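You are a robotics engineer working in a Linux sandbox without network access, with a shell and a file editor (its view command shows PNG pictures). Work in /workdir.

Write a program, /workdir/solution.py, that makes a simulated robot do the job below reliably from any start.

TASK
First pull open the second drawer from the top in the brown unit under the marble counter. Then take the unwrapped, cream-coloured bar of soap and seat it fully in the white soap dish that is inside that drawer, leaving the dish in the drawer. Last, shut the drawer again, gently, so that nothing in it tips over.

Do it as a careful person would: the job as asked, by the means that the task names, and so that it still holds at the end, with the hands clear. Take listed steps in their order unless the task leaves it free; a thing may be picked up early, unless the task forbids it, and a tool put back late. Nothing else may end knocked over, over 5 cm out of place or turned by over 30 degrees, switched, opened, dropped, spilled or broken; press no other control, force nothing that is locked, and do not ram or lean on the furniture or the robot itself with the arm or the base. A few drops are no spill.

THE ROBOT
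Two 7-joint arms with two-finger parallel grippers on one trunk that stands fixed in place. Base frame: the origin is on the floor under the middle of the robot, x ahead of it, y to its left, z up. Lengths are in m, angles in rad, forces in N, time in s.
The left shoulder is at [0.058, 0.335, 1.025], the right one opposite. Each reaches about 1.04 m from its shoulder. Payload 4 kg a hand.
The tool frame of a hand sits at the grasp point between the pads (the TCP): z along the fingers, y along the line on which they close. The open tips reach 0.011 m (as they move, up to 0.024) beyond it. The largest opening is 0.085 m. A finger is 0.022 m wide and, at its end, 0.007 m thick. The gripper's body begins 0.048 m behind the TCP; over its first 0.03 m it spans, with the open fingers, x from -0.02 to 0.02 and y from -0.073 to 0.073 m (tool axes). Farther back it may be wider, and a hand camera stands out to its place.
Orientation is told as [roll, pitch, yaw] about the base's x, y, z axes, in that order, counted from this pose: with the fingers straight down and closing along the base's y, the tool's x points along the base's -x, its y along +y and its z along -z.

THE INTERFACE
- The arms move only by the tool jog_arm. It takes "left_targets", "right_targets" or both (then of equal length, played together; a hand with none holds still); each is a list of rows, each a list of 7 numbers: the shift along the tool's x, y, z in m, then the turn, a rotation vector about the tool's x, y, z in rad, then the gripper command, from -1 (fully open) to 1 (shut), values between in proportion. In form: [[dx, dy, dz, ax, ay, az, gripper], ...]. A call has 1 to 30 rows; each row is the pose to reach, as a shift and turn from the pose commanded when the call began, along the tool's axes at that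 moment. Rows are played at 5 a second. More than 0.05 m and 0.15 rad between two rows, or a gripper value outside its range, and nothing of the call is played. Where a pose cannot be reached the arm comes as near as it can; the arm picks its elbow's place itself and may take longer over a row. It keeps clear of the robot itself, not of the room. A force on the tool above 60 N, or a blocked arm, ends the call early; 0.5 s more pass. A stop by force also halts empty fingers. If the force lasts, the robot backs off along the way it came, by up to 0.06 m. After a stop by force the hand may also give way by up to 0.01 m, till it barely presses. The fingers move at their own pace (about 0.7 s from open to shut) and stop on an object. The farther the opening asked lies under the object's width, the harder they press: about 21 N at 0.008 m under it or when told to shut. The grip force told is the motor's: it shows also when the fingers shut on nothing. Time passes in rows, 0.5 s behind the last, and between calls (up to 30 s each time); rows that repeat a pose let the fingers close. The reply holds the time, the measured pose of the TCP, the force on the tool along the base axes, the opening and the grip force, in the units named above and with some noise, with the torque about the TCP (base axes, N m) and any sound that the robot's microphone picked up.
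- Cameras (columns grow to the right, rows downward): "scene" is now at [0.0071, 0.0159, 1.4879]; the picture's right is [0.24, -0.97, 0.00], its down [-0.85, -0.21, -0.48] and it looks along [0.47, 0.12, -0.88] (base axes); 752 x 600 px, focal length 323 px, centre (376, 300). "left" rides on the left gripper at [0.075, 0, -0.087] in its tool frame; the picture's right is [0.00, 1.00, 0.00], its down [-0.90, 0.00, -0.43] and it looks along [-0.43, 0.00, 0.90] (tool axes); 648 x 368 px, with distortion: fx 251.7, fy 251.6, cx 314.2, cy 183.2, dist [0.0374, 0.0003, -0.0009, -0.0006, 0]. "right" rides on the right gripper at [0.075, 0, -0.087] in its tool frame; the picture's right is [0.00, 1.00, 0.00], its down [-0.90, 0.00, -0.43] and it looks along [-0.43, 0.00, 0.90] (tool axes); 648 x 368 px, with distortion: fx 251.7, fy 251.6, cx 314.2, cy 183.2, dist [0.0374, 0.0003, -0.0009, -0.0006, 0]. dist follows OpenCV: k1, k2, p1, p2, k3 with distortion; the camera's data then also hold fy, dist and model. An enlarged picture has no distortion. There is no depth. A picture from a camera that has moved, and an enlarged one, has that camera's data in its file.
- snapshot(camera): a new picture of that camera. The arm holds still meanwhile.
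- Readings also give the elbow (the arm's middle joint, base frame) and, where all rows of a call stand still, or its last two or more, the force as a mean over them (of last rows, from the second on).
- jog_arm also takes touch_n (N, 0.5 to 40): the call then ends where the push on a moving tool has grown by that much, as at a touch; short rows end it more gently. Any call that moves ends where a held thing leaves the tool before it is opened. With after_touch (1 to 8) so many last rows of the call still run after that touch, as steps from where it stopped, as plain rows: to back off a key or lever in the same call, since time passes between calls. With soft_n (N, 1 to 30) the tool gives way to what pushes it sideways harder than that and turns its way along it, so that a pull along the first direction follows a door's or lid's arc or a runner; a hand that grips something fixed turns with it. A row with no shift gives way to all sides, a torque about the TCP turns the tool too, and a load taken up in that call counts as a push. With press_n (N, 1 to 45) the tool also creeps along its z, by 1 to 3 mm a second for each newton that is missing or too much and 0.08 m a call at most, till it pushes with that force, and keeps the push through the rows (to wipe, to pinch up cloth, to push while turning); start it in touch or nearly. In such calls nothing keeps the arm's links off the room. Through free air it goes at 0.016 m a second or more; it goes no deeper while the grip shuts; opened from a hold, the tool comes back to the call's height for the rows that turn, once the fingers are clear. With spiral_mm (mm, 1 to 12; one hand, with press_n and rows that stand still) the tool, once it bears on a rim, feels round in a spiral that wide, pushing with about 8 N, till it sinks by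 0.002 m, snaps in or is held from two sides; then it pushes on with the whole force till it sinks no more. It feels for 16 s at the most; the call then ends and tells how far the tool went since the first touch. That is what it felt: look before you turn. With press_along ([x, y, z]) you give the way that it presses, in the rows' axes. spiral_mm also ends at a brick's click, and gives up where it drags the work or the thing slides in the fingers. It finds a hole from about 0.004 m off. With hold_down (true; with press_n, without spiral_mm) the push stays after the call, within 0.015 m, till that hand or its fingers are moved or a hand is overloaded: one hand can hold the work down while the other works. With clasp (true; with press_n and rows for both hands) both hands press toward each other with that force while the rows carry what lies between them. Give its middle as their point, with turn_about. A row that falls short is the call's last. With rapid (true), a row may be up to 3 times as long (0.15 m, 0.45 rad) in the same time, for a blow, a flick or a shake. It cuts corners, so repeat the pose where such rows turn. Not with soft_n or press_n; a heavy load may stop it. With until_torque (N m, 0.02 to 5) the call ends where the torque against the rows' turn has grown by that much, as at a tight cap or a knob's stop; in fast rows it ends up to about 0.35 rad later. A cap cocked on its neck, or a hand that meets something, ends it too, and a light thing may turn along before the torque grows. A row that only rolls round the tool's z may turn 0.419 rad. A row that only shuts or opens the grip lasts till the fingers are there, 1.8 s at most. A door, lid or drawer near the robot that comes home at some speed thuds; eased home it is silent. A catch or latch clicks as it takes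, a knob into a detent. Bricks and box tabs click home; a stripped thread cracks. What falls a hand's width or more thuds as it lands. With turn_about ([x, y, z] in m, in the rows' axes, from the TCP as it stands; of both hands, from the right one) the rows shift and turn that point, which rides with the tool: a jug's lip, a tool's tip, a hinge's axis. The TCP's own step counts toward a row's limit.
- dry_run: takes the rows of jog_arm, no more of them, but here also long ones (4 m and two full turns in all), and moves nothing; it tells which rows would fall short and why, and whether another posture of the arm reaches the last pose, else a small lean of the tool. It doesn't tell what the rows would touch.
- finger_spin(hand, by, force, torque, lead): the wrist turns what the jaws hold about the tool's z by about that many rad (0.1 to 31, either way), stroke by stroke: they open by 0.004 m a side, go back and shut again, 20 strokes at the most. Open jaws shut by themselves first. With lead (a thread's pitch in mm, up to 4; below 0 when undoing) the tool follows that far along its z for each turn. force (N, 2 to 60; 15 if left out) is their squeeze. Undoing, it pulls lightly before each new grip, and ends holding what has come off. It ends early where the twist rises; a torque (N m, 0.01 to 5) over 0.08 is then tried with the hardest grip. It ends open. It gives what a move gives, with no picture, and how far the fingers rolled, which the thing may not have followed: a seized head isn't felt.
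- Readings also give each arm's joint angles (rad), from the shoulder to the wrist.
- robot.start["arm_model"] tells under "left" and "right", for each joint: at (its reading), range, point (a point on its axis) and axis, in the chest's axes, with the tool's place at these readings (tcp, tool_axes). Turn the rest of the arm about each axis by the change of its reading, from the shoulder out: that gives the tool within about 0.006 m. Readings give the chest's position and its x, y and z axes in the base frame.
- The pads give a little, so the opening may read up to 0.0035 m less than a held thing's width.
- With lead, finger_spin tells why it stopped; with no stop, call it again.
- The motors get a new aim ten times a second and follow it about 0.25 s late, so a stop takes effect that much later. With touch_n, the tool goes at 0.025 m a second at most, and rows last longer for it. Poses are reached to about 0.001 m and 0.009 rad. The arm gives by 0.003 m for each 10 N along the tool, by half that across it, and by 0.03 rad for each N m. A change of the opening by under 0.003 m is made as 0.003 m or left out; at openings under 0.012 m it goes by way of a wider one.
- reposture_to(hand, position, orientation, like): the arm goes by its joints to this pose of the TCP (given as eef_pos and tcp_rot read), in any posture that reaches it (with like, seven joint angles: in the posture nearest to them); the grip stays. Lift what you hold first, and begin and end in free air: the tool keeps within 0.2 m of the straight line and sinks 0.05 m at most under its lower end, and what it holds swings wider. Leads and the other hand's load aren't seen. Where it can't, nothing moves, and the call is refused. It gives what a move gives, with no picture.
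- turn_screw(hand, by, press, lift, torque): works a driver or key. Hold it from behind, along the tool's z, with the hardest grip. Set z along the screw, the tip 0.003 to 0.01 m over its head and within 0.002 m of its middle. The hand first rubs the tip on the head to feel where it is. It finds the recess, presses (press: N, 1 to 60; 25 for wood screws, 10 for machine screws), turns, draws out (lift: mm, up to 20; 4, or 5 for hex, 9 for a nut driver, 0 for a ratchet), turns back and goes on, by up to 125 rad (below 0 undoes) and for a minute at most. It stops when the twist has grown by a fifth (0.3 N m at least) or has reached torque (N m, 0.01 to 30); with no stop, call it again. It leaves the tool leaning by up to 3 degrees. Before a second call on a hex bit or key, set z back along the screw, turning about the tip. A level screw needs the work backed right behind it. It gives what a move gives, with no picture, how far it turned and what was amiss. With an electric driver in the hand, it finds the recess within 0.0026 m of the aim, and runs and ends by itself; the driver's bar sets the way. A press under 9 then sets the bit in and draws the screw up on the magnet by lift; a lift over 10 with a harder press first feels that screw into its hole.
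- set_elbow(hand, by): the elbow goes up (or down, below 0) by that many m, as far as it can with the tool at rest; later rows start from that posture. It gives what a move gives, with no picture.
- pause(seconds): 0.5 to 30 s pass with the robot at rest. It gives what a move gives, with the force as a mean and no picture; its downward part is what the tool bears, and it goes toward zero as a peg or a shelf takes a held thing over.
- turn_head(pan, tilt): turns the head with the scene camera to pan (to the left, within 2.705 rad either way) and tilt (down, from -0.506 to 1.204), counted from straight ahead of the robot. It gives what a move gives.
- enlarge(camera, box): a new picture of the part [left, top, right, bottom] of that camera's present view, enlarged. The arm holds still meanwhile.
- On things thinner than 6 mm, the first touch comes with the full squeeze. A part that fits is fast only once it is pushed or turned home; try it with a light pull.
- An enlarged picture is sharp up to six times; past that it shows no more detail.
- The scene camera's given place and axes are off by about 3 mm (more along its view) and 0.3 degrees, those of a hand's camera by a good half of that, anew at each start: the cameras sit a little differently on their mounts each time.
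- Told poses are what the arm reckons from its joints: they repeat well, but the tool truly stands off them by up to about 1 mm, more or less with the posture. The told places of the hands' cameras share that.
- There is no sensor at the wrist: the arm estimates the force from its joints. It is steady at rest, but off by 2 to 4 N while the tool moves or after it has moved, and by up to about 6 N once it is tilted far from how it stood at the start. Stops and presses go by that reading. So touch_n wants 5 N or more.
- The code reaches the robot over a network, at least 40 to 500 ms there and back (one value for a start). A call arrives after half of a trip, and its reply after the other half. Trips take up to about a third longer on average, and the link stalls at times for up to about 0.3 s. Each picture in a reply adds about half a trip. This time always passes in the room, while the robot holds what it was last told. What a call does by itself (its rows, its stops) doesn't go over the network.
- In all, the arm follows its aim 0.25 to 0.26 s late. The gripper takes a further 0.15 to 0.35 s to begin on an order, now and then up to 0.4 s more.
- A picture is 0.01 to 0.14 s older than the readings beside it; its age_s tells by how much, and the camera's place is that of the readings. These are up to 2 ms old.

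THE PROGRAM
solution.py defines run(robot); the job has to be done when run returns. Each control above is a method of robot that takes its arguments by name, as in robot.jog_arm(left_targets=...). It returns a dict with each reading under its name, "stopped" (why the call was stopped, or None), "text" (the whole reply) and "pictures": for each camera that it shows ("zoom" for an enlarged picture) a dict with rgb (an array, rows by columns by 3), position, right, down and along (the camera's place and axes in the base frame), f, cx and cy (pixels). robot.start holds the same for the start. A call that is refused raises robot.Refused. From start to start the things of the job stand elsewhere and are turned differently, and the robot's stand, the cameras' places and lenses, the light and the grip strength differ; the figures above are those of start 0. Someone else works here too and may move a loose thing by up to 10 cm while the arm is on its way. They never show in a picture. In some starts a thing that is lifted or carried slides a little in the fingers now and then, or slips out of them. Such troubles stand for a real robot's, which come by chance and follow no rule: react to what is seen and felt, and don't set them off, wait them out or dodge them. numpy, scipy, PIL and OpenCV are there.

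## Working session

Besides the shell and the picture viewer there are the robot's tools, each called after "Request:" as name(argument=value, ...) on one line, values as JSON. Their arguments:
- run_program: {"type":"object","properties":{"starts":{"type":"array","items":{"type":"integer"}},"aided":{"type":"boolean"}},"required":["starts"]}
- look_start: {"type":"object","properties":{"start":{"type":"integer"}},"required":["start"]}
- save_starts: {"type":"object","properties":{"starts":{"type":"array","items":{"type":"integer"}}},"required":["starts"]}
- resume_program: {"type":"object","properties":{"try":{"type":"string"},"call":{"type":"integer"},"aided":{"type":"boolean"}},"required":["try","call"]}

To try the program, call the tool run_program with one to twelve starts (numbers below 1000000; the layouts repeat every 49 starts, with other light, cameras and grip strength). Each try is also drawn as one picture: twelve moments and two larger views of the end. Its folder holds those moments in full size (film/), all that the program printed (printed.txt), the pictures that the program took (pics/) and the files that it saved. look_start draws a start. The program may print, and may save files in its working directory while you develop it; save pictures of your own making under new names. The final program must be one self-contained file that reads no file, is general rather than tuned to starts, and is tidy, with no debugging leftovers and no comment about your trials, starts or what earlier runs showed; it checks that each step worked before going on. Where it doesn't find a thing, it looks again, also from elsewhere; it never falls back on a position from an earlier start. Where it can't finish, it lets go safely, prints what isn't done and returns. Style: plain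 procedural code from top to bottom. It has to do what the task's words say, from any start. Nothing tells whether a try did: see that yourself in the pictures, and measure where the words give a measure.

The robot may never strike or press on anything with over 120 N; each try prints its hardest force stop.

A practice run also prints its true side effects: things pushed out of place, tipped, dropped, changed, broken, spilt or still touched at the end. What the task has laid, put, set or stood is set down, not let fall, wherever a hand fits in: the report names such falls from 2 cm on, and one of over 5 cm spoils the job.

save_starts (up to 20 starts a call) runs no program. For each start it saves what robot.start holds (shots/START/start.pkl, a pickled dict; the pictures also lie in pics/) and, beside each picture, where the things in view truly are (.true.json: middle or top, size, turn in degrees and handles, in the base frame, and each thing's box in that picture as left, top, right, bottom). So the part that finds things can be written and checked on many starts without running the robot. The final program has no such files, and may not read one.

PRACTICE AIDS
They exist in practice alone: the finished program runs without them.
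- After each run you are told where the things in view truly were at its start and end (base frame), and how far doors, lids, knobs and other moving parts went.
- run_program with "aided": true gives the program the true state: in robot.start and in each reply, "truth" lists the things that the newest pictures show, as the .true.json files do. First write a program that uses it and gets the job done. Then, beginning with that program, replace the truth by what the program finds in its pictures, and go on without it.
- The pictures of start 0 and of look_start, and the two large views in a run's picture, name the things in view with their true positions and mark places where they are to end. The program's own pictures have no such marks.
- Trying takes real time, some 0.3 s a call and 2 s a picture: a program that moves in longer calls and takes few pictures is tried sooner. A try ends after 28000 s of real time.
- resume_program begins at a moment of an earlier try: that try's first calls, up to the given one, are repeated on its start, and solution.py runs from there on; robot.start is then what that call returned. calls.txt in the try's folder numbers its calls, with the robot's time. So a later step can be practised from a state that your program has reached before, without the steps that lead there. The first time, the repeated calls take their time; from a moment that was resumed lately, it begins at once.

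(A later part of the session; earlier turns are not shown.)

```bash
cd /workdir; cat src/a_head.py src/b_motion.py
```

```text
"""Open the second vanity drawer, seat the bar of soap in the dish inside it, and shut the drawer.

Places on the furniture are told in the unit's frame: its origin is on the floor under the middle of
the shut drawers' handles, and its axes point inward, to the left and up. Where that frame, the soap
and the dish are is found in the pictures. The state of a run is passed round as `job`.
"""
from itertools import product
from types import SimpleNamespace

import cv2
import numpy as np
from scipy.spatial.transform import Rotation

UP = np.array([0.0, 0.0, 1.0])
FINGERS_DOWN = np.diag([-1.0, 1.0, -1.0])
HANDS = ("right", "left")
OTHER = {"right": "left", "left": "right"}

# Sizes of the furniture and of the things, in m. An edge is told as (inward, height).
COUNTER_Z = 0.748
BAR_HEIGHTS = (0.667, 0.552, 0.437, 0.325)
BAR_Z = BAR_HEIGHTS[1]
BAR_LENGTH, BAR_RADIUS = 0.205, 0.006
FRONT_SETBACK, FRONT_MIDDLE, HALF_WIDTH = 0.033, 0.046, 0.31
DRAWER_FLOOR_Z, DRAWER_TOP_Z = 0.53, 0.608
COUNTER_EDGE, FRONT_TOP_EDGE, FRONT_LOW_EDGE = (-0.007, 0.737), (0.055, DRAWER_TOP_Z), (0.036, 0.497)
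SOAP_SIZE, SOAP_ROUNDING = np.array([0.087, 0.057, 0.03]), (0.62, 0.55)
DISH_SIZE, DISH_CORNER, RIM_WIDTH = np.array([0.125, 0.09]), 0.026, 0.003
SEAT_Z, RIM_Z = 0.54, 0.553

# How much lighter, bluer and redder the soap is than what lies round it, and how much that may vary.
TINT_ON_COUNTER = np.array([(0.17, 0.16, -0.035), (0.35, 0.07, 0.04)])
TINT_IN_DRAWER = np.array([(0.4, -0.07, 0.015), (0.25, 0.06, 0.04)])

# What the arms keep off, as (low corner, high corner): the room in the unit's frame, the robot in its own.
ROOM_BOXES = [
    ((-0.008, -0.4, 0.72), (0.8, 1.1, COUNTER_Z)),    # counter
    ((FRONT_SETBACK, -0.4, 0.0), (0.8, 1.1, 0.72)),   # unit and apron
    ((-0.006, -0.1, 0.661), (0.04, 0.1, 0.673)),      # top handle
    ((0.48, -0.4, 0.0), (0.8, 1.1, 1.1)),             # bottles and tap
    ((0.64, -0.4, 0.0), (2.0, 2.0, 3.0)),             # back wall
    ((-3.0, -3.0, 0.0), (2.0, -0.303, 3.0)),          # side wall
    ((-3.0, -3.0, -1.0), (2.0, 3.0, 0.47)),           # all that is lower than the work
    ((-0.25, 0.7, 0.0), (0.8, 1.6, 0.8)),             # towel ring and tray
]
ROBOT_BOXES = [((-0.3, -0.47, 0.0), (0.15, 0.47, 0.92)), ((-0.12, -0.08, 0.0), (0.08, 0.08, 1.65))]

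# The arm as balls: shares of the upper arm and of the forearm with radii, then the hand in tool axes.
UPPER_ARM_BALLS = np.array([(0.35, 0.055), (0.68, 0.055), (1.0, 0.068)])
FOREARM_BALLS = np.array([(0.33, 0.05), (0.66, 0.048), (1.0, 0.055)])
HAND_BALLS = np.array([
    (0, 0, -0.25, 0.045), (0, 0, -0.19, 0.042), (0, 0, -0.13, 0.04), (-0.042, 0, -0.103, 0.02),
    (0.055, 0.025, -0.152, 0.028), (0.055, -0.025, -0.152, 0.028), (0.08, 0, -0.097, 0.02),
    (0, 0.048, -0.072, 0.016), (0, -0.048, -0.072, 0.016)])

OPEN_GAP, NARROW_GAP, FRONT_GAP, BAR_GAP, SHUT_GAP = 0.085, 0.069, 0.042, 0.032, 0.0
FULL_OPENING, CATCH_REACH = 0.35, 0.03
TRAVEL_MARGIN, WORK_MARGIN, JOINT_MARGIN = 0.025, 0.008, 0.2


class Trouble(Exception):
    """A step that did not work."""


# ---------------------------------------------------------------- geometry

def turn(vector):
    return Rotation.from_rotvec(vector).as_matrix()


def rotation_vector(matrix):
    return Rotation.from_matrix(matrix).as_rotvec()


def yawed(angle):
    return turn(UP * angle)


def half_turn_wrap(angle):
    """The least turn that has the same effect on a thing with two like ends."""
    return (angle + np.pi / 2) % np.pi - np.pi / 2


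def to_unit(job, points):
    return (np.asarray(points) - job.origin) @ yawed(job.heading)


def from_unit(job, points):
    return np.asarray(points) @ yawed(job.heading).T + job.origin


def box_distance(points, boxes):
    """Signed distance from each point to the nearest box."""
    low, high = np.array(boxes).transpose(1, 0, 2)
    out = np.maximum(low - points[..., None, :], points[..., None, :] - high)
    return (np.linalg.norm(np.maximum(out, 0), axis=-1) + np.minimum(out.max(-1), 0)).min(-1)


# ---------------------------------------------------------------- arm model and planning

def arm_model(start, hand):
    told = start["arm_model"][hand]
    chest, chest_axes = np.array(start["chest position"]), np.array(start["chest axes"])
    axes = np.array(told["axis"]) @ chest_axes
    axes /= np.linalg.norm(axes, axis=1, keepdims=True)
    low, high = np.array(told["range"]).T
    return SimpleNamespace(
        at=np.array(told["at"]), low=low, high=high, axes=axes,
        cross=np.array([np.cross(np.eye(3), axis) for axis in axes]),
        points=np.array(told["point"]) @ chest_axes + chest,
        tcp=np.array(told["tcp"]) @ chest_axes + chest, rot=(np.array(told["tool_axes"]) @ chest_axes).T)


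def forward(arm, postures):
    """Tool place, tool axes, joint places and joint axes for each posture."""
    rot, shift = np.tile(np.eye(3), (len(postures), 1, 1)), np.zeros((len(postures), 3))
    points, axes = [], []
    for point, axis, cross, angle in zip(arm.points, arm.axes, arm.cross, (postures - arm.at).T):
        points.append(rot @ point + shift)
        axes.append(rot @ axis)
        angle = angle[:, None, None]
        rot = rot @ (np.eye(3) + np.sin(angle) * cross + (1 - np.cos(angle)) * (cross @ cross))
        shift = points[-1] - rot @ point
    return rot @ arm.tcp + shift, rot @ arm.rot, np.stack(points, 1), np.stack(axes, 1)


def inverse(arm, postures, pos, rot, rounds):
    """Bring the postures to the tool poses by the least joint motion; also tell which got there."""
    for _ in range(rounds):
        tcp, tool, points, axes = forward(arm, postures)
        error = np.hstack([pos - tcp, 0.3 * rotation_vector(rot @ tool.transpose(0, 2, 1))])
        effect = np.concatenate([np.cross(axes, tcp[:, None] - points), 0.3 * axes], 2)
        damped = effect.transpose(0, 2, 1) @ effect + 1e-4 * np.eye(6)
        step = (effect @ np.linalg.solve(damped, error[..., None]))[..., 0]
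        step /= np.maximum(1, np.abs(step).max(1, keepdims=True) / 0.5)
        postures = np.clip(postures + step, arm.low + JOINT_MARGIN, arm.high - JOINT_MARGIN)
    return postures, np.linalg.norm(error, axis=1) < 0.001


def joints(job, hand):
    return np.array(job.reading[hand + "_joint angles"])


def arm_balls(job, hand, postures, fingers=True):
    """Centres and radii of balls that cover the arm in each posture."""
    tcp, rot, points, _ = forward(job.arms[hand], postures)
    shoulder, elbow, wrist = points[:, None, 1], points[:, None, 3], points[:, None, 5]
    on_hand = HAND_BALLS
    if fingers:
        y = job.gap[hand] / 2
        on_hand = np.vstack([on_hand, [(0, side * (y + 0.003), 0.011, 0.013) for side in (1, -1)],
                             [(0, side * (y + 0.015), -0.035, 0.018) for side in (1, -1)]])
    centres = np.concatenate([shoulder + UPPER_ARM_BALLS[:, :1] * (elbow - shoulder),
                              elbow + FOREARM_BALLS[:, :1] * (wrist - elbow),
                              tcp[:, None] + on_hand[:, :3] @ rot.transpose(0, 2, 1)], 1)
    return centres, np.concatenate([UPPER_ARM_BALLS[:, 1], FOREARM_BALLS[:, 1], on_hand[:, 3]])


def ball_distance(centres, radii, others, other_radii):
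    apart = np.linalg.norm(centres[:, :, None] - others, axis=-1)
    return (apart - radii[:, None] - other_radii).min((1, 2))


def clearance(job, hand, postures, opening, fingers):
    """Least distance of the arm from the room, the drawer, the robot's body and its own upper arm."""
    centres, radii = arm_balls(job, hand, postures, fingers)
    drawer = [((FRONT_SETBACK - opening, -HALF_WIDTH, 0.47), (0.1, HALF_WIDTH, DRAWER_TOP_Z)),
              ((-opening - BAR_RADIUS, -0.1, BAR_Z - BAR_RADIUS), (0.1, 0.1, BAR_Z + BAR_RADIUS))]
    apart = np.minimum(box_distance(to_unit(job, centres), ROOM_BOXES + drawer), box_distance(centres, ROBOT_BOXES))
    own = np.linalg.norm(centres[:, 7:] - centres[:, :1], axis=-1) - radii[7:] - radii[0]
    return np.minimum((apart - radii).min(1), own.min(1))


def travel_clearance(job, hand, postures):
    """Clearance in free air: the fingers, the other arm and what lies on the counter count as well."""
    centres, radii = arm_balls(job, hand, postures)
    others, other_radii = arm_balls(job, OTHER[hand], joints(job, OTHER[hand])[None])
    loose = [((0.0, -HALF_WIDTH, COUNTER_Z), (0.8, 1.1, COUNTER_Z + SOAP_SIZE[2]))]
    return np.min([clearance(job, hand, postures, job.opening, True),
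                   ball_distance(centres, radii, others[0], other_radii + 0.02),
                   (box_distance(to_unit(job, centres), loose) - radii).min(1)], axis=0)


def joint_length(steps):
    return np.linalg.norm(steps * [2, 2, 1.5, 1.5, 1, 1, 0.5], axis=-1)


def find_way(job, hand, goal):
    """Postures that lead to the goal by straight, free joint moves, or None."""
    arm, start = job.arms[hand], joints(job, hand)
    margin = min(TRAVEL_MARGIN, travel_clearance(job, hand, np.array([start, goal])).min() - 0.003)

    def free(a, b):
        a, b = np.broadcast_arrays(np.atleast_2d(a), np.atleast_2d(b))
        good = np.ones(len(a), bool)
        for shares in np.linspace(0, 1, 81)[1:].reshape(8, 10).T:
            if good.any():
                path = a[good, None] + shares[:, None] * (b - a)[good, None]
                good[good] = (travel_clearance(job, hand, path.reshape(-1, 7)) > margin).reshape(-1, 8).all(1)
        return good

    if free(start, goal)[0]:
        return [goal]
    for spread in (0.2, 0.4, 0.7, 1.0, 1.4):
        via = start + job.rng.uniform(0, 1, (400, 1)) * (goal - start) + job.rng.normal(0, spread, (400, 7))
        via = np.clip(via, arm.low + JOINT_MARGIN, arm.high - JOINT_MARGIN)
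        first, last = free(start, via), free(via, goal)
        if (first & last).any():
            via = via[first & last]
            return [via[np.argmin(joint_length(via - start) + joint_length(goal - via))], goal]
        if first.any() and last.any():
            a, b = np.array(list(product(via[first], via[last]))).transpose(1, 0, 2)
            shortest = np.argsort(joint_length(a - start) + joint_length(b - a) + joint_length(goal - b))[:300]
            for k in shortest[free(a[shortest], b[shortest])]:
                return [a[k], b[k], goal]
    return None


def plan(job, hand, options, seeds=30):
    """Ways to do a piece of work with one hand, the best first.

    Each option has a cost and a chain of (place, axes, drawer's opening) that the tool runs along in
    straight lines. It begins and ends in free air. A plan adds the posture to begin in, and the postures
    that the arm then passes through. The first of the seed postures is the present one. After setbacks the
    order is shuffled somewhat, so that the work is tried another way.
    """
    arm, now = job.arms[hand], joints(job, hand)
    pos, rot, opening = (np.array([[link[k] for link in o.chain] for o in options]) for k in range(3))
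    stretch = np.linalg.norm(pos - 0.309 * rot[..., 2] - arm.points[1], axis=-1).max(1)
    which = np.repeat(np.flatnonzero(stretch < 0.73), seeds)
    if not len(which):
        return []
    guess = job.rng.uniform([-1.6, 0, -1.8, 0.4, -3, -2, -3], [1.6, 1.9, 1.8, 2.3, 3, 2, 3], (len(which), 7))
    guess[::seeds] = now
    postures, good = inverse(arm, guess, pos[which, 0], rot[which, 0], 30)
    good &= clearance(job, hand, postures, opening[0, 0], True) > TRAVEL_MARGIN - 0.005
    which, trail, least = which[good], postures[good, None], np.full(good.sum(), 0.05)
    for k in range(pos.shape[1] - 1):
        shift, swing = pos[:, k + 1] - pos[:, k], rotation_vector(rot[:, k + 1] @ rot[:, k].transpose(0, 2, 1))
        steps = int(max(np.linalg.norm(shift, axis=1).max() / 0.025, np.linalg.norm(swing, axis=1).max() / 0.12)) + 1
        for share in np.arange(1, steps + 1) / steps:
            if not len(which):
                return []
            postures, good = inverse(arm, trail[:, -1], pos[which, k] + share * shift[which],
                                     turn(share * swing[which]) @ rot[which, k], 3)
            slid = opening[0, k] + share * (opening[0, k + 1] - opening[0, k])
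            least = np.minimum(least, clearance(job, hand, postures, slid, False))
            good &= (least > WORK_MARGIN) & (np.abs(postures - trail[:, -1]).max(1) < 0.35)
            which, least, trail = which[good], least[good], np.concatenate([trail, postures[:, None]], 1)[good]
    if not len(which):
        return []
    slack = np.minimum(trail - arm.low, arm.high - trail).min((1, 2))
    cost = (np.array([o.cost for o in options])[which] + 0.15 * joint_length(trail[:, 0] - now)
            - 30 * least - 5 * np.minimum(slack, 0.5) + job.setbacks * job.rng.uniform(0, 0.5, len(options))[which])
    good = (slack > JOINT_MARGIN + 0.01) & (clearance(job, hand, trail[:, -1], opening[0, -1], True) > 0.015)
    return [SimpleNamespace(**{**vars(options[which[k]]), "cost": cost[k], "hand": hand, "trail": trail[k]})
            for k in np.argsort(cost) if good[k]][:12]


def plan_either_hand(job, options):
    return sorted((p for hand in HANDS for p in plan(job, hand, options)), key=lambda p: p.cost)


# ---------------------------------------------------------------- moving

def tool_pose(job, hand):
    rot = Rotation.from_euler("xyz", job.reading[hand + "_tcp_rot"]).as_matrix() @ FINGERS_DOWN
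    return np.array(job.reading[hand + "_eef_pos"]), rot


def finger_gap(job, hand):
    return job.reading[hand + "_finger_gap"]


def grip_command(job, hand):
    return float(np.clip(1 - 2 * job.gap[hand] / OPEN_GAP, -1, 1))


def jog(job, hand, shift, swing, step, **settings):
    """Shift and turn the tool in its own axes, in one call. Tell whether it got all the way."""
    count = int(np.clip(np.ceil(max(np.linalg.norm(shift) / step, np.linalg.norm(swing) / 0.12)), 1, 30))
    rows = [[*(np.r_[shift, swing] * k / count).tolist(), grip_command(job, hand)] for k in range(1, count + 1)]
    job.reading = job.robot.jog_arm(**{hand + "_targets": rows}, **settings)
    return not job.reading["stopped"] and not any("out of reach" in key for key in job.reading)


def glide(job, hand, pos, rot, step=0.03, **settings):
    """Move the tool in a straight line to a pose, and on if it only fell short. Tell whether it got there."""
    for _ in range(3):
        now, tool = tool_pose(job, hand)
        if jog(job, hand, (pos - now) @ tool, rotation_vector(tool.T @ rot), step, **settings):
            return True
        if job.reading["stopped"]:
            break
    return False


def set_fingers(job, hand, gap):
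    job.gap[hand] = gap
    job.reading = job.robot.jog_arm(**{hand + "_targets": [[0, 0, 0, 0, 0, 0, grip_command(job, hand)]] * 4})


def hops(arm, start, goal):
    """Split a joint move into hops over each of which the tool stays near a straight line."""
    for count in range(1, 9):
        path = np.linspace(start, goal, 8 * count + 1)
        tcp = forward(arm, path)[0]
        legs = [tcp[k:k + 9] for k in range(0, 8 * count, 8)]
        if all(np.linalg.norm(leg - np.linspace(leg[0], leg[-1], 9), axis=1).max() < 0.1
               and leg[:, 2].min() > leg[[0, -1], 2].min() - 0.025 for leg in legs):
            break
    return path[8::8]


def travel(job, hand, goal):
    """Take the arm through free air into a posture. Tell whether it got there."""
    arm, way = job.arms[hand], find_way(job, hand, goal)
    if way is None:
        return False
    for stop in way:
        for posture in hops(arm, joints(job, hand), stop):
            (pos,), (rot,), _, _ = forward(arm, posture[None])
            angles = Rotation.from_matrix(rot @ FINGERS_DOWN).as_euler("xyz")
            try:
                job.reading = job.robot.reposture_to(hand=hand, position=pos.tolist(), orientation=angles.tolist(),
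                                                     like=posture.tolist())
            except job.robot.Refused:
                return False
            if job.reading["stopped"] or joint_length(joints(job, hand) - posture) > 0.5:
                return False
    return True


def make_way(job, hand, centres, radii):
    """Move an arm out of these balls, if it is in them, by as little as will do."""
    arm, now = job.arms[hand], joints(job, hand)
    if ball_distance(*arm_balls(job, hand, now[None]), centres, radii)[0] > 0:
        return True
    for spread in (0.15, 0.3, 0.45, 0.6, 0.9):
        postures = np.clip(now + job.rng.normal(0, spread, (1500, 7)) * [1, 1, 1, 1, 0.5, 0.5, 0],
                           arm.low + 2 * JOINT_MARGIN, arm.high - 2 * JOINT_MARGIN)
        postures = postures[travel_clearance(job, hand, postures) > 1.6 * TRAVEL_MARGIN]
        postures = postures[np.argsort(joint_length(postures - now))]
        postures = [p for p in postures if ball_distance(*arm_balls(job, hand, p[None]), centres, radii)[0] > 0.015]
        if any(travel(job, hand, posture) for posture in postures[:3]):
            return True
    return False


def clear_view(job, points):
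    """Move both arms out of the scene camera's lines of sight to these points."""
    lines = np.linspace(job.scene.eye, np.array(points), 16)[2:].reshape(-1, 3)
    for hand in HANDS:
        make_way(job, hand, lines, np.full(len(lines), 0.02))


def can_follow(job, hand, chain):
    """Ask the robot whether it can run along a chain from its present posture."""
    now, tool = tool_pose(job, hand)
    rows = [[*((pos - now) @ tool).tolist(), *rotation_vector(tool.T @ rot).tolist(), grip_command(job, hand)]
            for pos, rot, _ in chain]
    return not any("fall short" in key for key in job.robot.dry_run(**{hand + "_targets": rows}))


def begin(job, plans):
    """Take up the first plan that the robot can carry out: the other arm makes way, this one gets ready."""
    for chosen in plans[:8]:
        hand = chosen.hand
        centres, radii = arm_balls(job, hand, np.vstack([chosen.trail[::3], chosen.trail[-1]]))
        if not make_way(job, OTHER[hand], centres.reshape(-1, 3), np.tile(radii, len(centres)) + 0.06):
            continue
        if job.gap[hand] != chosen.gap:
            set_fingers(job, hand, chosen.gap)
        if travel(job, hand, chosen.trail[0]) and can_follow(job, hand, chosen.chain):
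            return chosen
    return None
```

```bash
cd /workdir; cat src/c_vision.py
```

```text
# ---------------------------------------------------------------- pictures

def make_view(picture):
    """A picture as logarithmic lightness, blueness and redness, so that contrasts don't depend on the light."""
    red, green, blue = np.log(picture["rgb"].astype(np.float32) + 4).transpose(2, 0, 1)
    return SimpleNamespace(
        colour=np.dstack([(red + green + blue) / 3, blue - (red + green) / 2, red - green]),
        hidden=np.zeros(red.shape, np.uint8), eye=np.array(picture["position"]),
        axes=np.column_stack([picture["right"], picture["down"], picture["along"]]),
        focal=np.array([picture["f"], picture.get("fy", picture["f"])]),
        centre=np.array([picture["cx"], picture["cy"]]), dist=picture.get("dist", np.zeros(5)))


def project(view, points):
    x, y, depth = np.moveaxis((points - view.eye) @ view.axes, -1, 0)
    x, y = (np.clip(c / np.maximum(depth, 1e-3), -3, 3) for c in (x, y))
    k1, k2, p1, p2, k3 = view.dist
    r2 = x * x + y * y
    radial = 1 + r2 * (k1 + r2 * (k2 + r2 * k3))
    return np.stack([x * radial + 2 * p1 * x * y + p2 * (r2 + 2 * x * x),
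                     y * radial + 2 * p2 * x * y + p1 * (r2 + 2 * y * y)], -1) * view.focal + view.centre


def smoothed(view, near, blur):
    """The view blurred by so many metres as seen at a place; what is hidden has no value."""
    sigma = blur * view.focal[0] / np.linalg.norm(near - view.eye)
    image = cv2.GaussianBlur(view.colour, (0, 0), max(sigma, 0.5))
    image[view.hidden > 0] = np.nan
    return image


def sample(view, image, points):
    return cv2.remap(image, project(view, points).astype(np.float32), None, cv2.INTER_LINEAR,
                     borderValue=(np.nan,) * 3)


def hide(view, points):
    cv2.fillConvexPoly(view.hidden, cv2.convexHull(np.int32(np.round(project(view, points)))), 1)


def hand_view(job, hand):
    """A new picture from a hand's camera, with the fingers masked out."""
    view = make_view(job.robot.snapshot(camera=hand)["pictures"][hand])
    pos, rot = tool_pose(job, hand)
    y = finger_gap(job, hand) / 2
    tip = 0.026 - 6.5 * y * y
    for side in (1, -1):
        pad = [(x, side * (y + dy), z) for x in (-0.012, 0.012) for dy, z in ((0, tip), (0.009, tip), (0, tip - 0.04))]
        links = [(x, side * dy, z) for x in (-0.015, 0.018) for dy, z in (
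            (y - 0.002, tip - 0.038), (y + 0.022, tip - 0.036), (0.06 + y / 3, -0.062), (y / 2, -0.055))]
        for part in (pad, links):
            hide(view, pos + np.array(part) @ rot.T)
    hide(view, pos + np.array([(x, y, -0.046) for x in (-0.02, 0.018) for y in (-0.03, 0.03)]) @ rot.T)
    return view


def turn_head(job, pan, tilt):
    job.reading = job.robot.turn_head(pan=float(pan), tilt=float(np.clip(tilt, 0, 1.2)))
    job.scene = make_view(job.robot.snapshot(camera="scene")["pictures"]["scene"])


def scene_view(job, points):
    """A new picture from the head, enlarged round these places, with the arms masked out."""
    size = job.scene.hidden.shape[::-1]
    pixels = project(job.scene, points)
    if pixels.min() < 0 or (pixels > size).any():
        ahead = points.mean(0) - job.scene.eye
        turn_head(job, np.arctan2(ahead[1], ahead[0]), np.arctan2(-ahead[2], np.hypot(*ahead[:2])))
        pixels = project(job.scene, points)
    box = np.clip([pixels.min(0) - 15, pixels.max(0) + 15], 0, size).astype(int).ravel()
    view = make_view(job.robot.enlarge(camera="scene", box=box.tolist())["pictures"]["zoom"])
    ring = turn(np.outer(np.linspace(0, 2 * np.pi, 16), view.axes[:, 2])) @ view.axes[:, 0]
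    for hand in HANDS:
        (centres,), radii = arm_balls(job, hand, joints(job, hand)[None])
        for centre, before, radius in zip(centres, [job.arms[hand].points[1], *centres], radii):
            hide(view, np.vstack([centre + radius * ring, before + radius * ring]))
    return view


def views_of(job, area, height):
    """Views of a level area, one after the other: from the head, with the arms out of the way, from a hand."""
    spots = from_unit(job, list(product(np.linspace(*area[:2], 3), np.linspace(*area[2:], 5), [height])))
    yield scene_view(job, spots)
    for part in (spots[[5, 6, 7, 2, 11]], spots[[7, 8, 9, 3, 13]]):
        clear_view(job, part)
        yield scene_view(job, spots)
    for spot in spots[[6, 8]]:
        above = np.r_[spot[:2], max(height, COUNTER_Z - 0.1) + 0.2]
        options = [SimpleNamespace(chain=[(above, yawed(yaw) @ FINGERS_DOWN, job.opening)], gap=OPEN_GAP, cost=0)
                   for yaw in np.linspace(0, 2 * np.pi, 6, endpoint=False)]
        chosen = begin(job, plan_either_hand(job, options))
        if chosen:
            yield hand_view(job, chosen.hand)


# ---------------------------------------------------------------- shapes and fitting them to pictures
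#
# A shape gives, for an eye's place in the thing's own frame, pairs of points just inside and just outside
# its outlines. Its judge turns the colour steps over those pairs into marks of at most 1.

def round_outline(corners, count):
    """Evenly spaced points on a closed line."""
    closed = np.vstack([corners, corners[:1]])
    run = np.r_[0, np.cumsum(np.linalg.norm(np.diff(closed, axis=0), axis=1))]
    at = np.linspace(0, run[-1], count, endpoint=False)
    return np.column_stack([np.interp(at, run, column) for column in closed.T])


def soap_surface():
    def power(values, exponent):
        return np.sign(values) * np.abs(values) ** exponent

    around, above = np.meshgrid(np.linspace(0, 2 * np.pi, 64, endpoint=False), np.linspace(-1.5, 1.5, 17))
    girth = power(np.cos(above), SOAP_ROUNDING[1])
    surface = np.dstack([girth * power(np.cos(around), SOAP_ROUNDING[0]),
                         girth * power(np.sin(around), SOAP_ROUNDING[0]), power(np.sin(above), SOAP_ROUNDING[1])])
    return surface.reshape(-1, 3) * SOAP_SIZE / 2


def soap_shape(eye, width):
    surface, sight = soap_surface(), -eye / np.linalg.norm(eye)
    across = np.linalg.svd(sight[None])[2][1:]
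    flat = (surface - eye) @ across.T / ((surface - eye) @ sight)[:, None]
    outline = round_outline(surface[cv2.convexHull(np.float32(flat), returnPoints=False)[:, 0]], 64)
    outward = np.cross(np.roll(outline, 1, 0) - np.roll(outline, -1, 0), outline - eye)
    outward *= (np.sign((outward * outline).sum(1)) / np.linalg.norm(outward, axis=1))[:, None]
    return outline - width * outward, outline + width * outward


def judge_soap(step):
    """Soap differs from what lies behind it in lightness or in hue, but only mildly."""
    light, blue = step[..., 0], step[..., 1]
    return np.tanh(np.hypot(np.maximum(light, -0.5 * light) / 0.15, blue / 0.07)) / (1 + (light / 1.2) ** 2 + blue ** 2)


def dish_shape(eye, width):
    angles = np.linspace(0, 2 * np.pi, 64, endpoint=False) + np.pi / 64
    round_about = np.column_stack([np.cos(angles), np.sin(angles)])
    corners = np.sign(round_about) * (DISH_SIZE / 2 - DISH_CORNER) + (DISH_CORNER - RIM_WIDTH / 2) * round_about
    rim = round_outline(np.column_stack([corners, np.zeros(64)]), 60)
    outward = np.cross(np.roll(rim, -1, 0) - np.roll(rim, 1, 0), UP)
    outward *= (max(width, 0.0015) + RIM_WIDTH / 2) / np.linalg.norm(outward, axis=1, keepdims=True)
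    return np.vstack([rim, rim[::2]]), np.vstack([rim + outward, (rim - outward)[::2]])


def judge_dish(step):
    """The dish's rim is a little lighter than what lies on either side of it, and no redder."""
    light, red = step[..., 0], step[..., 2]
    return np.tanh(np.maximum(light, 0) / 0.1) / (1 + light ** 2 + (red / 0.1) ** 2)


def edge_pairs(eye, width, inward, height, length, light_side):
    """Pairs across an edge that runs along the unit; it is lighter above (1) or below (-1) as the eye sees it."""
    middle = np.array([inward, 0, height - BAR_Z])
    across = np.cross(middle - eye, [0, 1, 0])
    across *= light_side * width / np.linalg.norm(across)
    line = middle + np.outer(np.linspace(-0.5, 0.5, int(length / 0.012)) * length, [0, 1, 0])
    return np.array([line + across, line - across])


def bar_pairs(eye, width, height):
    """Pairs across the two sides and the two ends of a handle."""
    pairs = []
    for side in (1, -1):
        rim = edge_pairs(eye, BAR_RADIUS, 0, height, 0.9 * BAR_LENGTH, side)
        pairs.append(rim[0] + np.multiply.outer([-1, 1], rim[0] - rim[1]) * width / (2 * BAR_RADIUS))
        end = np.linspace(rim[0, 0], rim[1, 0], 6)[1:-1] * [1, 0, 1]
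        pairs.append([end + [0, side * (BAR_LENGTH / 2 + out), 0] for out in (-2 * width, 2 * width)])
    return np.concatenate(pairs, 1)


def handles_shape(eye, width):
    return np.concatenate([bar_pairs(eye, width, height) for height in BAR_HEIGHTS], 1)


def counter_shape(eye, width):
    return edge_pairs(eye, width, *COUNTER_EDGE, 1.7 * HALF_WIDTH, 1)


def open_front_shape(eye, width):
    return np.concatenate([bar_pairs(eye, width, BAR_Z), edge_pairs(eye, width, *FRONT_TOP_EDGE, HALF_WIDTH, 1),
                           edge_pairs(eye, width, *FRONT_LOW_EDGE, HALF_WIDTH, -1)], 1)


def judge_furniture(step):
    """Handles and surroundings are mostly lighter than the brown wood."""
    return np.tanh(np.maximum(step[..., 0], -0.5 * step[..., 0]) / 0.5)


def fit(job, view, shape, judge, pos, rot, play):
    """Move a shape, by about play (three shifts and three turns in its own axes), to where it fits a view best."""
    pixel = np.linalg.norm(pos - view.eye) / view.focal[0]
    for k, width in enumerate(np.maximum([0.0025, 0.0015, 0.001, 0.0007], 1.4 * pixel)):
        image = smoothed(view, pos, 0.5 * width)
        trials = job.rng.uniform(-1, 1, (1200 if k == 0 else 400, 6)) * play * 0.35 ** k
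        trials[0] = 0
        places, turns = pos + trials[:, :3] @ rot.T, rot @ turn(trials[:, 3:])
        inner, outer = (sample(view, image, places[:, None] + points @ turns.transpose(0, 2, 1))
                        for points in shape((view.eye - pos) @ rot, width))
        marks = judge(inner - outer)
        seen = np.isfinite(marks).mean(1)
        scores = np.nan_to_num(marks).mean(1) / np.maximum(seen, 0.2)
        best = np.argmax(scores * (0.8 + 0.2 * seen))
        pos, rot = places[best], turns[best]
    return SimpleNamespace(pos=pos, rot=rot, yaw=np.arctan2(rot[1, 0], rot[0, 0]), score=scores[best], seen=seen[best])


def peaks(scores, apart, count):
    """Indices of the highest values of a stack of maps, each some cells away from the others."""
    best, found = scores.max(0), []
    for _ in range(count):
        row, column = np.unravel_index(np.argmax(best), best.shape)
        found.append((scores[:, row, column].argmax(), row, column))
        best[max(row - apart, 0):row + apart, max(column - apart, 0):column + apart] = -np.inf
    return found


def search(job, view, shape, judge, area, height, count):
    """Fit a level shape wherever it may lie in an area (inward from, to, left from, to) of the unit's frame."""
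    cell, border = 0.002, 42
    inward, left = (np.arange(low - border * cell, high + border * cell, cell) for low, high in (area[:2], area[2:]))
    grid = from_unit(job, np.stack(np.meshgrid(inward, left, [height], indexing="ij"), -1)[:, :, 0])
    middle = grid.mean((0, 1))
    image = sample(view, smoothed(view, middle, cell / 2), grid)
    sight = (view.eye - middle) @ yawed(job.heading)
    rows, columns = len(inward) - 2 * border, len(left) - 2 * border
    yaws = np.linspace(0, np.pi, 45, endpoint=False)
    scores = np.zeros((len(yaws), rows, columns), np.float32)
    for score, yaw in zip(scores, yaws):
        pairs = np.array(shape(sight @ yawed(yaw), cell))[:, ::2] @ yawed(yaw).T
        cells = np.round((pairs[..., :2] - pairs[..., 2:] * sight[:2] / sight[2]) / cell).astype(int)
        for (a, b), (c, d) in zip(*np.clip(cells + border, 0, 2 * border)):
            score += np.nan_to_num(judge(image[a:a + rows, b:b + columns] - image[c:c + rows, d:d + columns]))
    return [fit(job, view, shape, judge, grid[row + border, column + border], yawed(job.heading + yaws[k]),
                [0.006, 0.006, 0, 0, 0, 0.12]) for k, row, column in peaks(scores, 8, count)]


# ---------------------------------------------------------------- finding things

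def likely_handles(view):
    """Likely (place of the second handle, heading) of four light bars, one above the other, in a view."""
    image, cell = smoothed(view, view.eye + view.axes[:, 2], 0.002), 0.004
    headings, maps, grids = np.radians(np.arange(-100, 101, 2.5)), [], []
    inward, left = np.meshgrid(np.arange(0.25, 1.1, cell), np.arange(-0.9, 0.9, 2.5 * cell), indexing="ij")
    for heading in headings:
        grids.append(np.dstack([inward, left, 0 * left]) @ yawed(heading).T)
        bars = []
        for height in BAR_HEIGHTS:
            level = sample(view, image, grids[-1] + height * UP)[..., 0]
            ridge = level - np.maximum(np.roll(level, 4, 0), np.roll(level, -4, 0))
            ridge = np.nan_to_num(np.tanh(ridge / 0.25))
            bars.append(1.5 * cv2.blur(ridge, (20, 1)) - 0.5 * cv2.blur(np.maximum(ridge, 0), (30, 1)))
        maps.append(np.mean(bars, 0) + 0.5 * np.min(bars, 0))
    return [(grids[k][row, column] + BAR_Z * UP, headings[k]) for k, row, column in peaks(np.array(maps), 8, 4)]


def spot_unit(job):
    """Place the unit's frame by its handles and the counter's edge in the head's picture. Tell whether they show."""
    handles = max((fit(job, job.scene, handles_shape, judge_furniture, pos, yawed(heading), [0.008, 0.02, 0, 0, 0, 0.05])
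                   for pos, heading in likely_handles(job.scene)), key=lambda found: found.score * found.seen)
    edge = fit(job, job.scene, counter_shape, lambda step: np.tanh(step[..., 0]), handles.pos, handles.rot,
               [0.012, 0, 0, 0, 0, 0.04])
    job.origin, job.heading = handles.pos * [1, 1, 0], edge.yaw
    return handles.score * handles.seen > 0.65 and edge.score > 0.35


def find_unit(job):
    if spot_unit(job):
        return
    for hand in HANDS:
        pos, rot = tool_pose(job, hand)
        glide(job, hand, pos + 0.15 * UP, rot, touch_n=12)
    for pan in (0.0, -0.5, 0.5, -1.0, 1.0):
        turn_head(job, pan, 1.0)
        if spot_unit(job):
            return
    raise Trouble("the drawer unit was not found")


def see_handle(job, hand):
    """Correct the unit's place, or else the drawer's opening, with a hand's camera. Tell whether the handle shows."""
    view, rot = hand_view(job, hand), yawed(job.heading)
    pos = from_unit(job, [-job.opening, 0, BAR_Z])
    if job.opening == 0:
        found = fit(job, view, handles_shape, judge_furniture, pos, rot, [0.02, 0.02, 0, 0, 0, 0])
        if found.score > 0.3:
            job.origin = found.pos * [1, 1, 0]
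        return found.score > 0.3
    near, far = (fit(job, view, open_front_shape, judge_furniture, pos, rot, [play, 0, 0, 0, 0, 0])
                 for play in (0.005, 0.08))
    if far.score > near.score + 0.15:
        job.opening = max(-to_unit(job, far.pos)[0], 0.0)
    return far.score > 0.3


def drawer_area(job):
    return 0.08 - job.opening, max(-0.03, 0.15 - job.opening), -0.26, 0.26


def area_round(job, pos, reach):
    inward, left, _ = to_unit(job, pos)
    return inward - reach, inward + reach, left - reach, left + reach


def fit_dish(job, view, near, play):
    return fit(job, view, dish_shape, judge_dish, np.r_[near.pos[:2], RIM_Z], yawed(near.yaw), [play, play, 0, 0, 0, 5 * play])


def spot_dish(job, view, before=None):
    """The dish in a view, or None. Where it was seen before, a fainter outline will do."""
    fits = [(found, 0) for found in search(job, view, dish_shape, judge_dish, drawer_area(job), RIM_Z, 8)]
    if before:
        fits.append((fit_dish(job, view, before, 0.012), 0.1))
    marks = [found.score * found.seen ** 0.5 + credit for found, credit in fits]
    return fits[np.argmax(marks)][0] if max(marks) > 0.48 else None


def find_dish(job):
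    for view in views_of(job, drawer_area(job), RIM_Z):
        dish = spot_dish(job, view)
        if dish:
            return dish
    raise Trouble("the soap dish was not found")


def soap_likeness(view, found):
    """How well a fitted outline holds a plain thing that stands out from its ground as the soap does, from 0 to 1."""
    image, eye = smoothed(view, found.pos, 0.0015), (view.eye - found.pos) @ found.rot
    edge, around = soap_shape(eye, 0.006)[0], soap_shape(eye, 0.012)[1]
    *inside, around = sample(view, image, found.pos + np.array([edge, 0.7 * edge, 0.3 * edge, around]) @ found.rot.T)
    seen = np.isfinite(inside[0] - around)[:, 0]
    if seen.sum() < 16:
        return 0.0
    tint, spread = TINT_ON_COUNTER if found.pos[2] > COUNTER_Z else TINT_IN_DRAWER
    misfit = (((inside[0] - around)[seen] - tint) / spread) ** 2
    uneven = np.nanstd(np.vstack(inside), 0)[1:].sum() / 0.12
    return found.score * found.seen * np.exp(-(misfit.sum(1) + uneven ** 2) / 2).mean()


def spot_soap(job, view, area, height, least=0.14):
    found = max(search(job, view, soap_shape, judge_soap, area, height, 12), key=lambda found: soap_likeness(view, found))
    return found if soap_likeness(view, found) > least else None


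def find_soap(job):
    """Look for the soap on the counter; after a setback, there and in the open drawer by turns."""
    places = [((0.0, 0.42, -0.26, 0.55), COUNTER_Z)] + [(drawer_area(job), SEAT_Z)] * (job.setbacks > 0)
    places = [(area, floor + SOAP_SIZE[2] / 2, views_of(job, area, floor)) for area, floor in places]
    for area, height, views in places * 5:
        view = next(views, None)
        soap = view and spot_soap(job, view, area, height, least=0.19)
        if soap:
            return soap
    raise Trouble("the soap was not found")


def see_load(job, hand, view, tilt):
    """Follow where the held soap's centre is, in the tool's axes. The soap is then masked out of the view."""
    pos, rot = tool_pose(job, hand)
    level = rot @ soap_grip(np.zeros(3), 0, tilt)[1].T
    near, far = (fit(job, view, soap_shape, judge_soap, pos + rot @ job.load, level, [play, 0.003, 0, 0, 0, 0])
                 for play in (0.002, 0.014))
    found = far if far.score > near.score + 0.1 else near
    job.load = (found.pos - pos) @ rot * [1, 0, 1]
    hide(view, found.pos + 1.08 * soap_surface() @ found.rot.T)


def see_seated(job, hand, seat):
    """Tell whether the hand's camera shows the soap lying square in the middle of the dish."""
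    view = hand_view(job, hand)
    dish = spot_dish(job, view, seat)
    soap = dish and spot_soap(job, view, area_round(job, dish.pos, 0.03), SEAT_Z + SOAP_SIZE[2] / 2)
    if not soap:
        return False
    along, across, _ = np.abs((soap.pos - dish.pos) @ dish.rot)
    return along < 0.01 and across < 0.007 and abs(half_turn_wrap(soap.yaw - dish.yaw)) < 0.2
```

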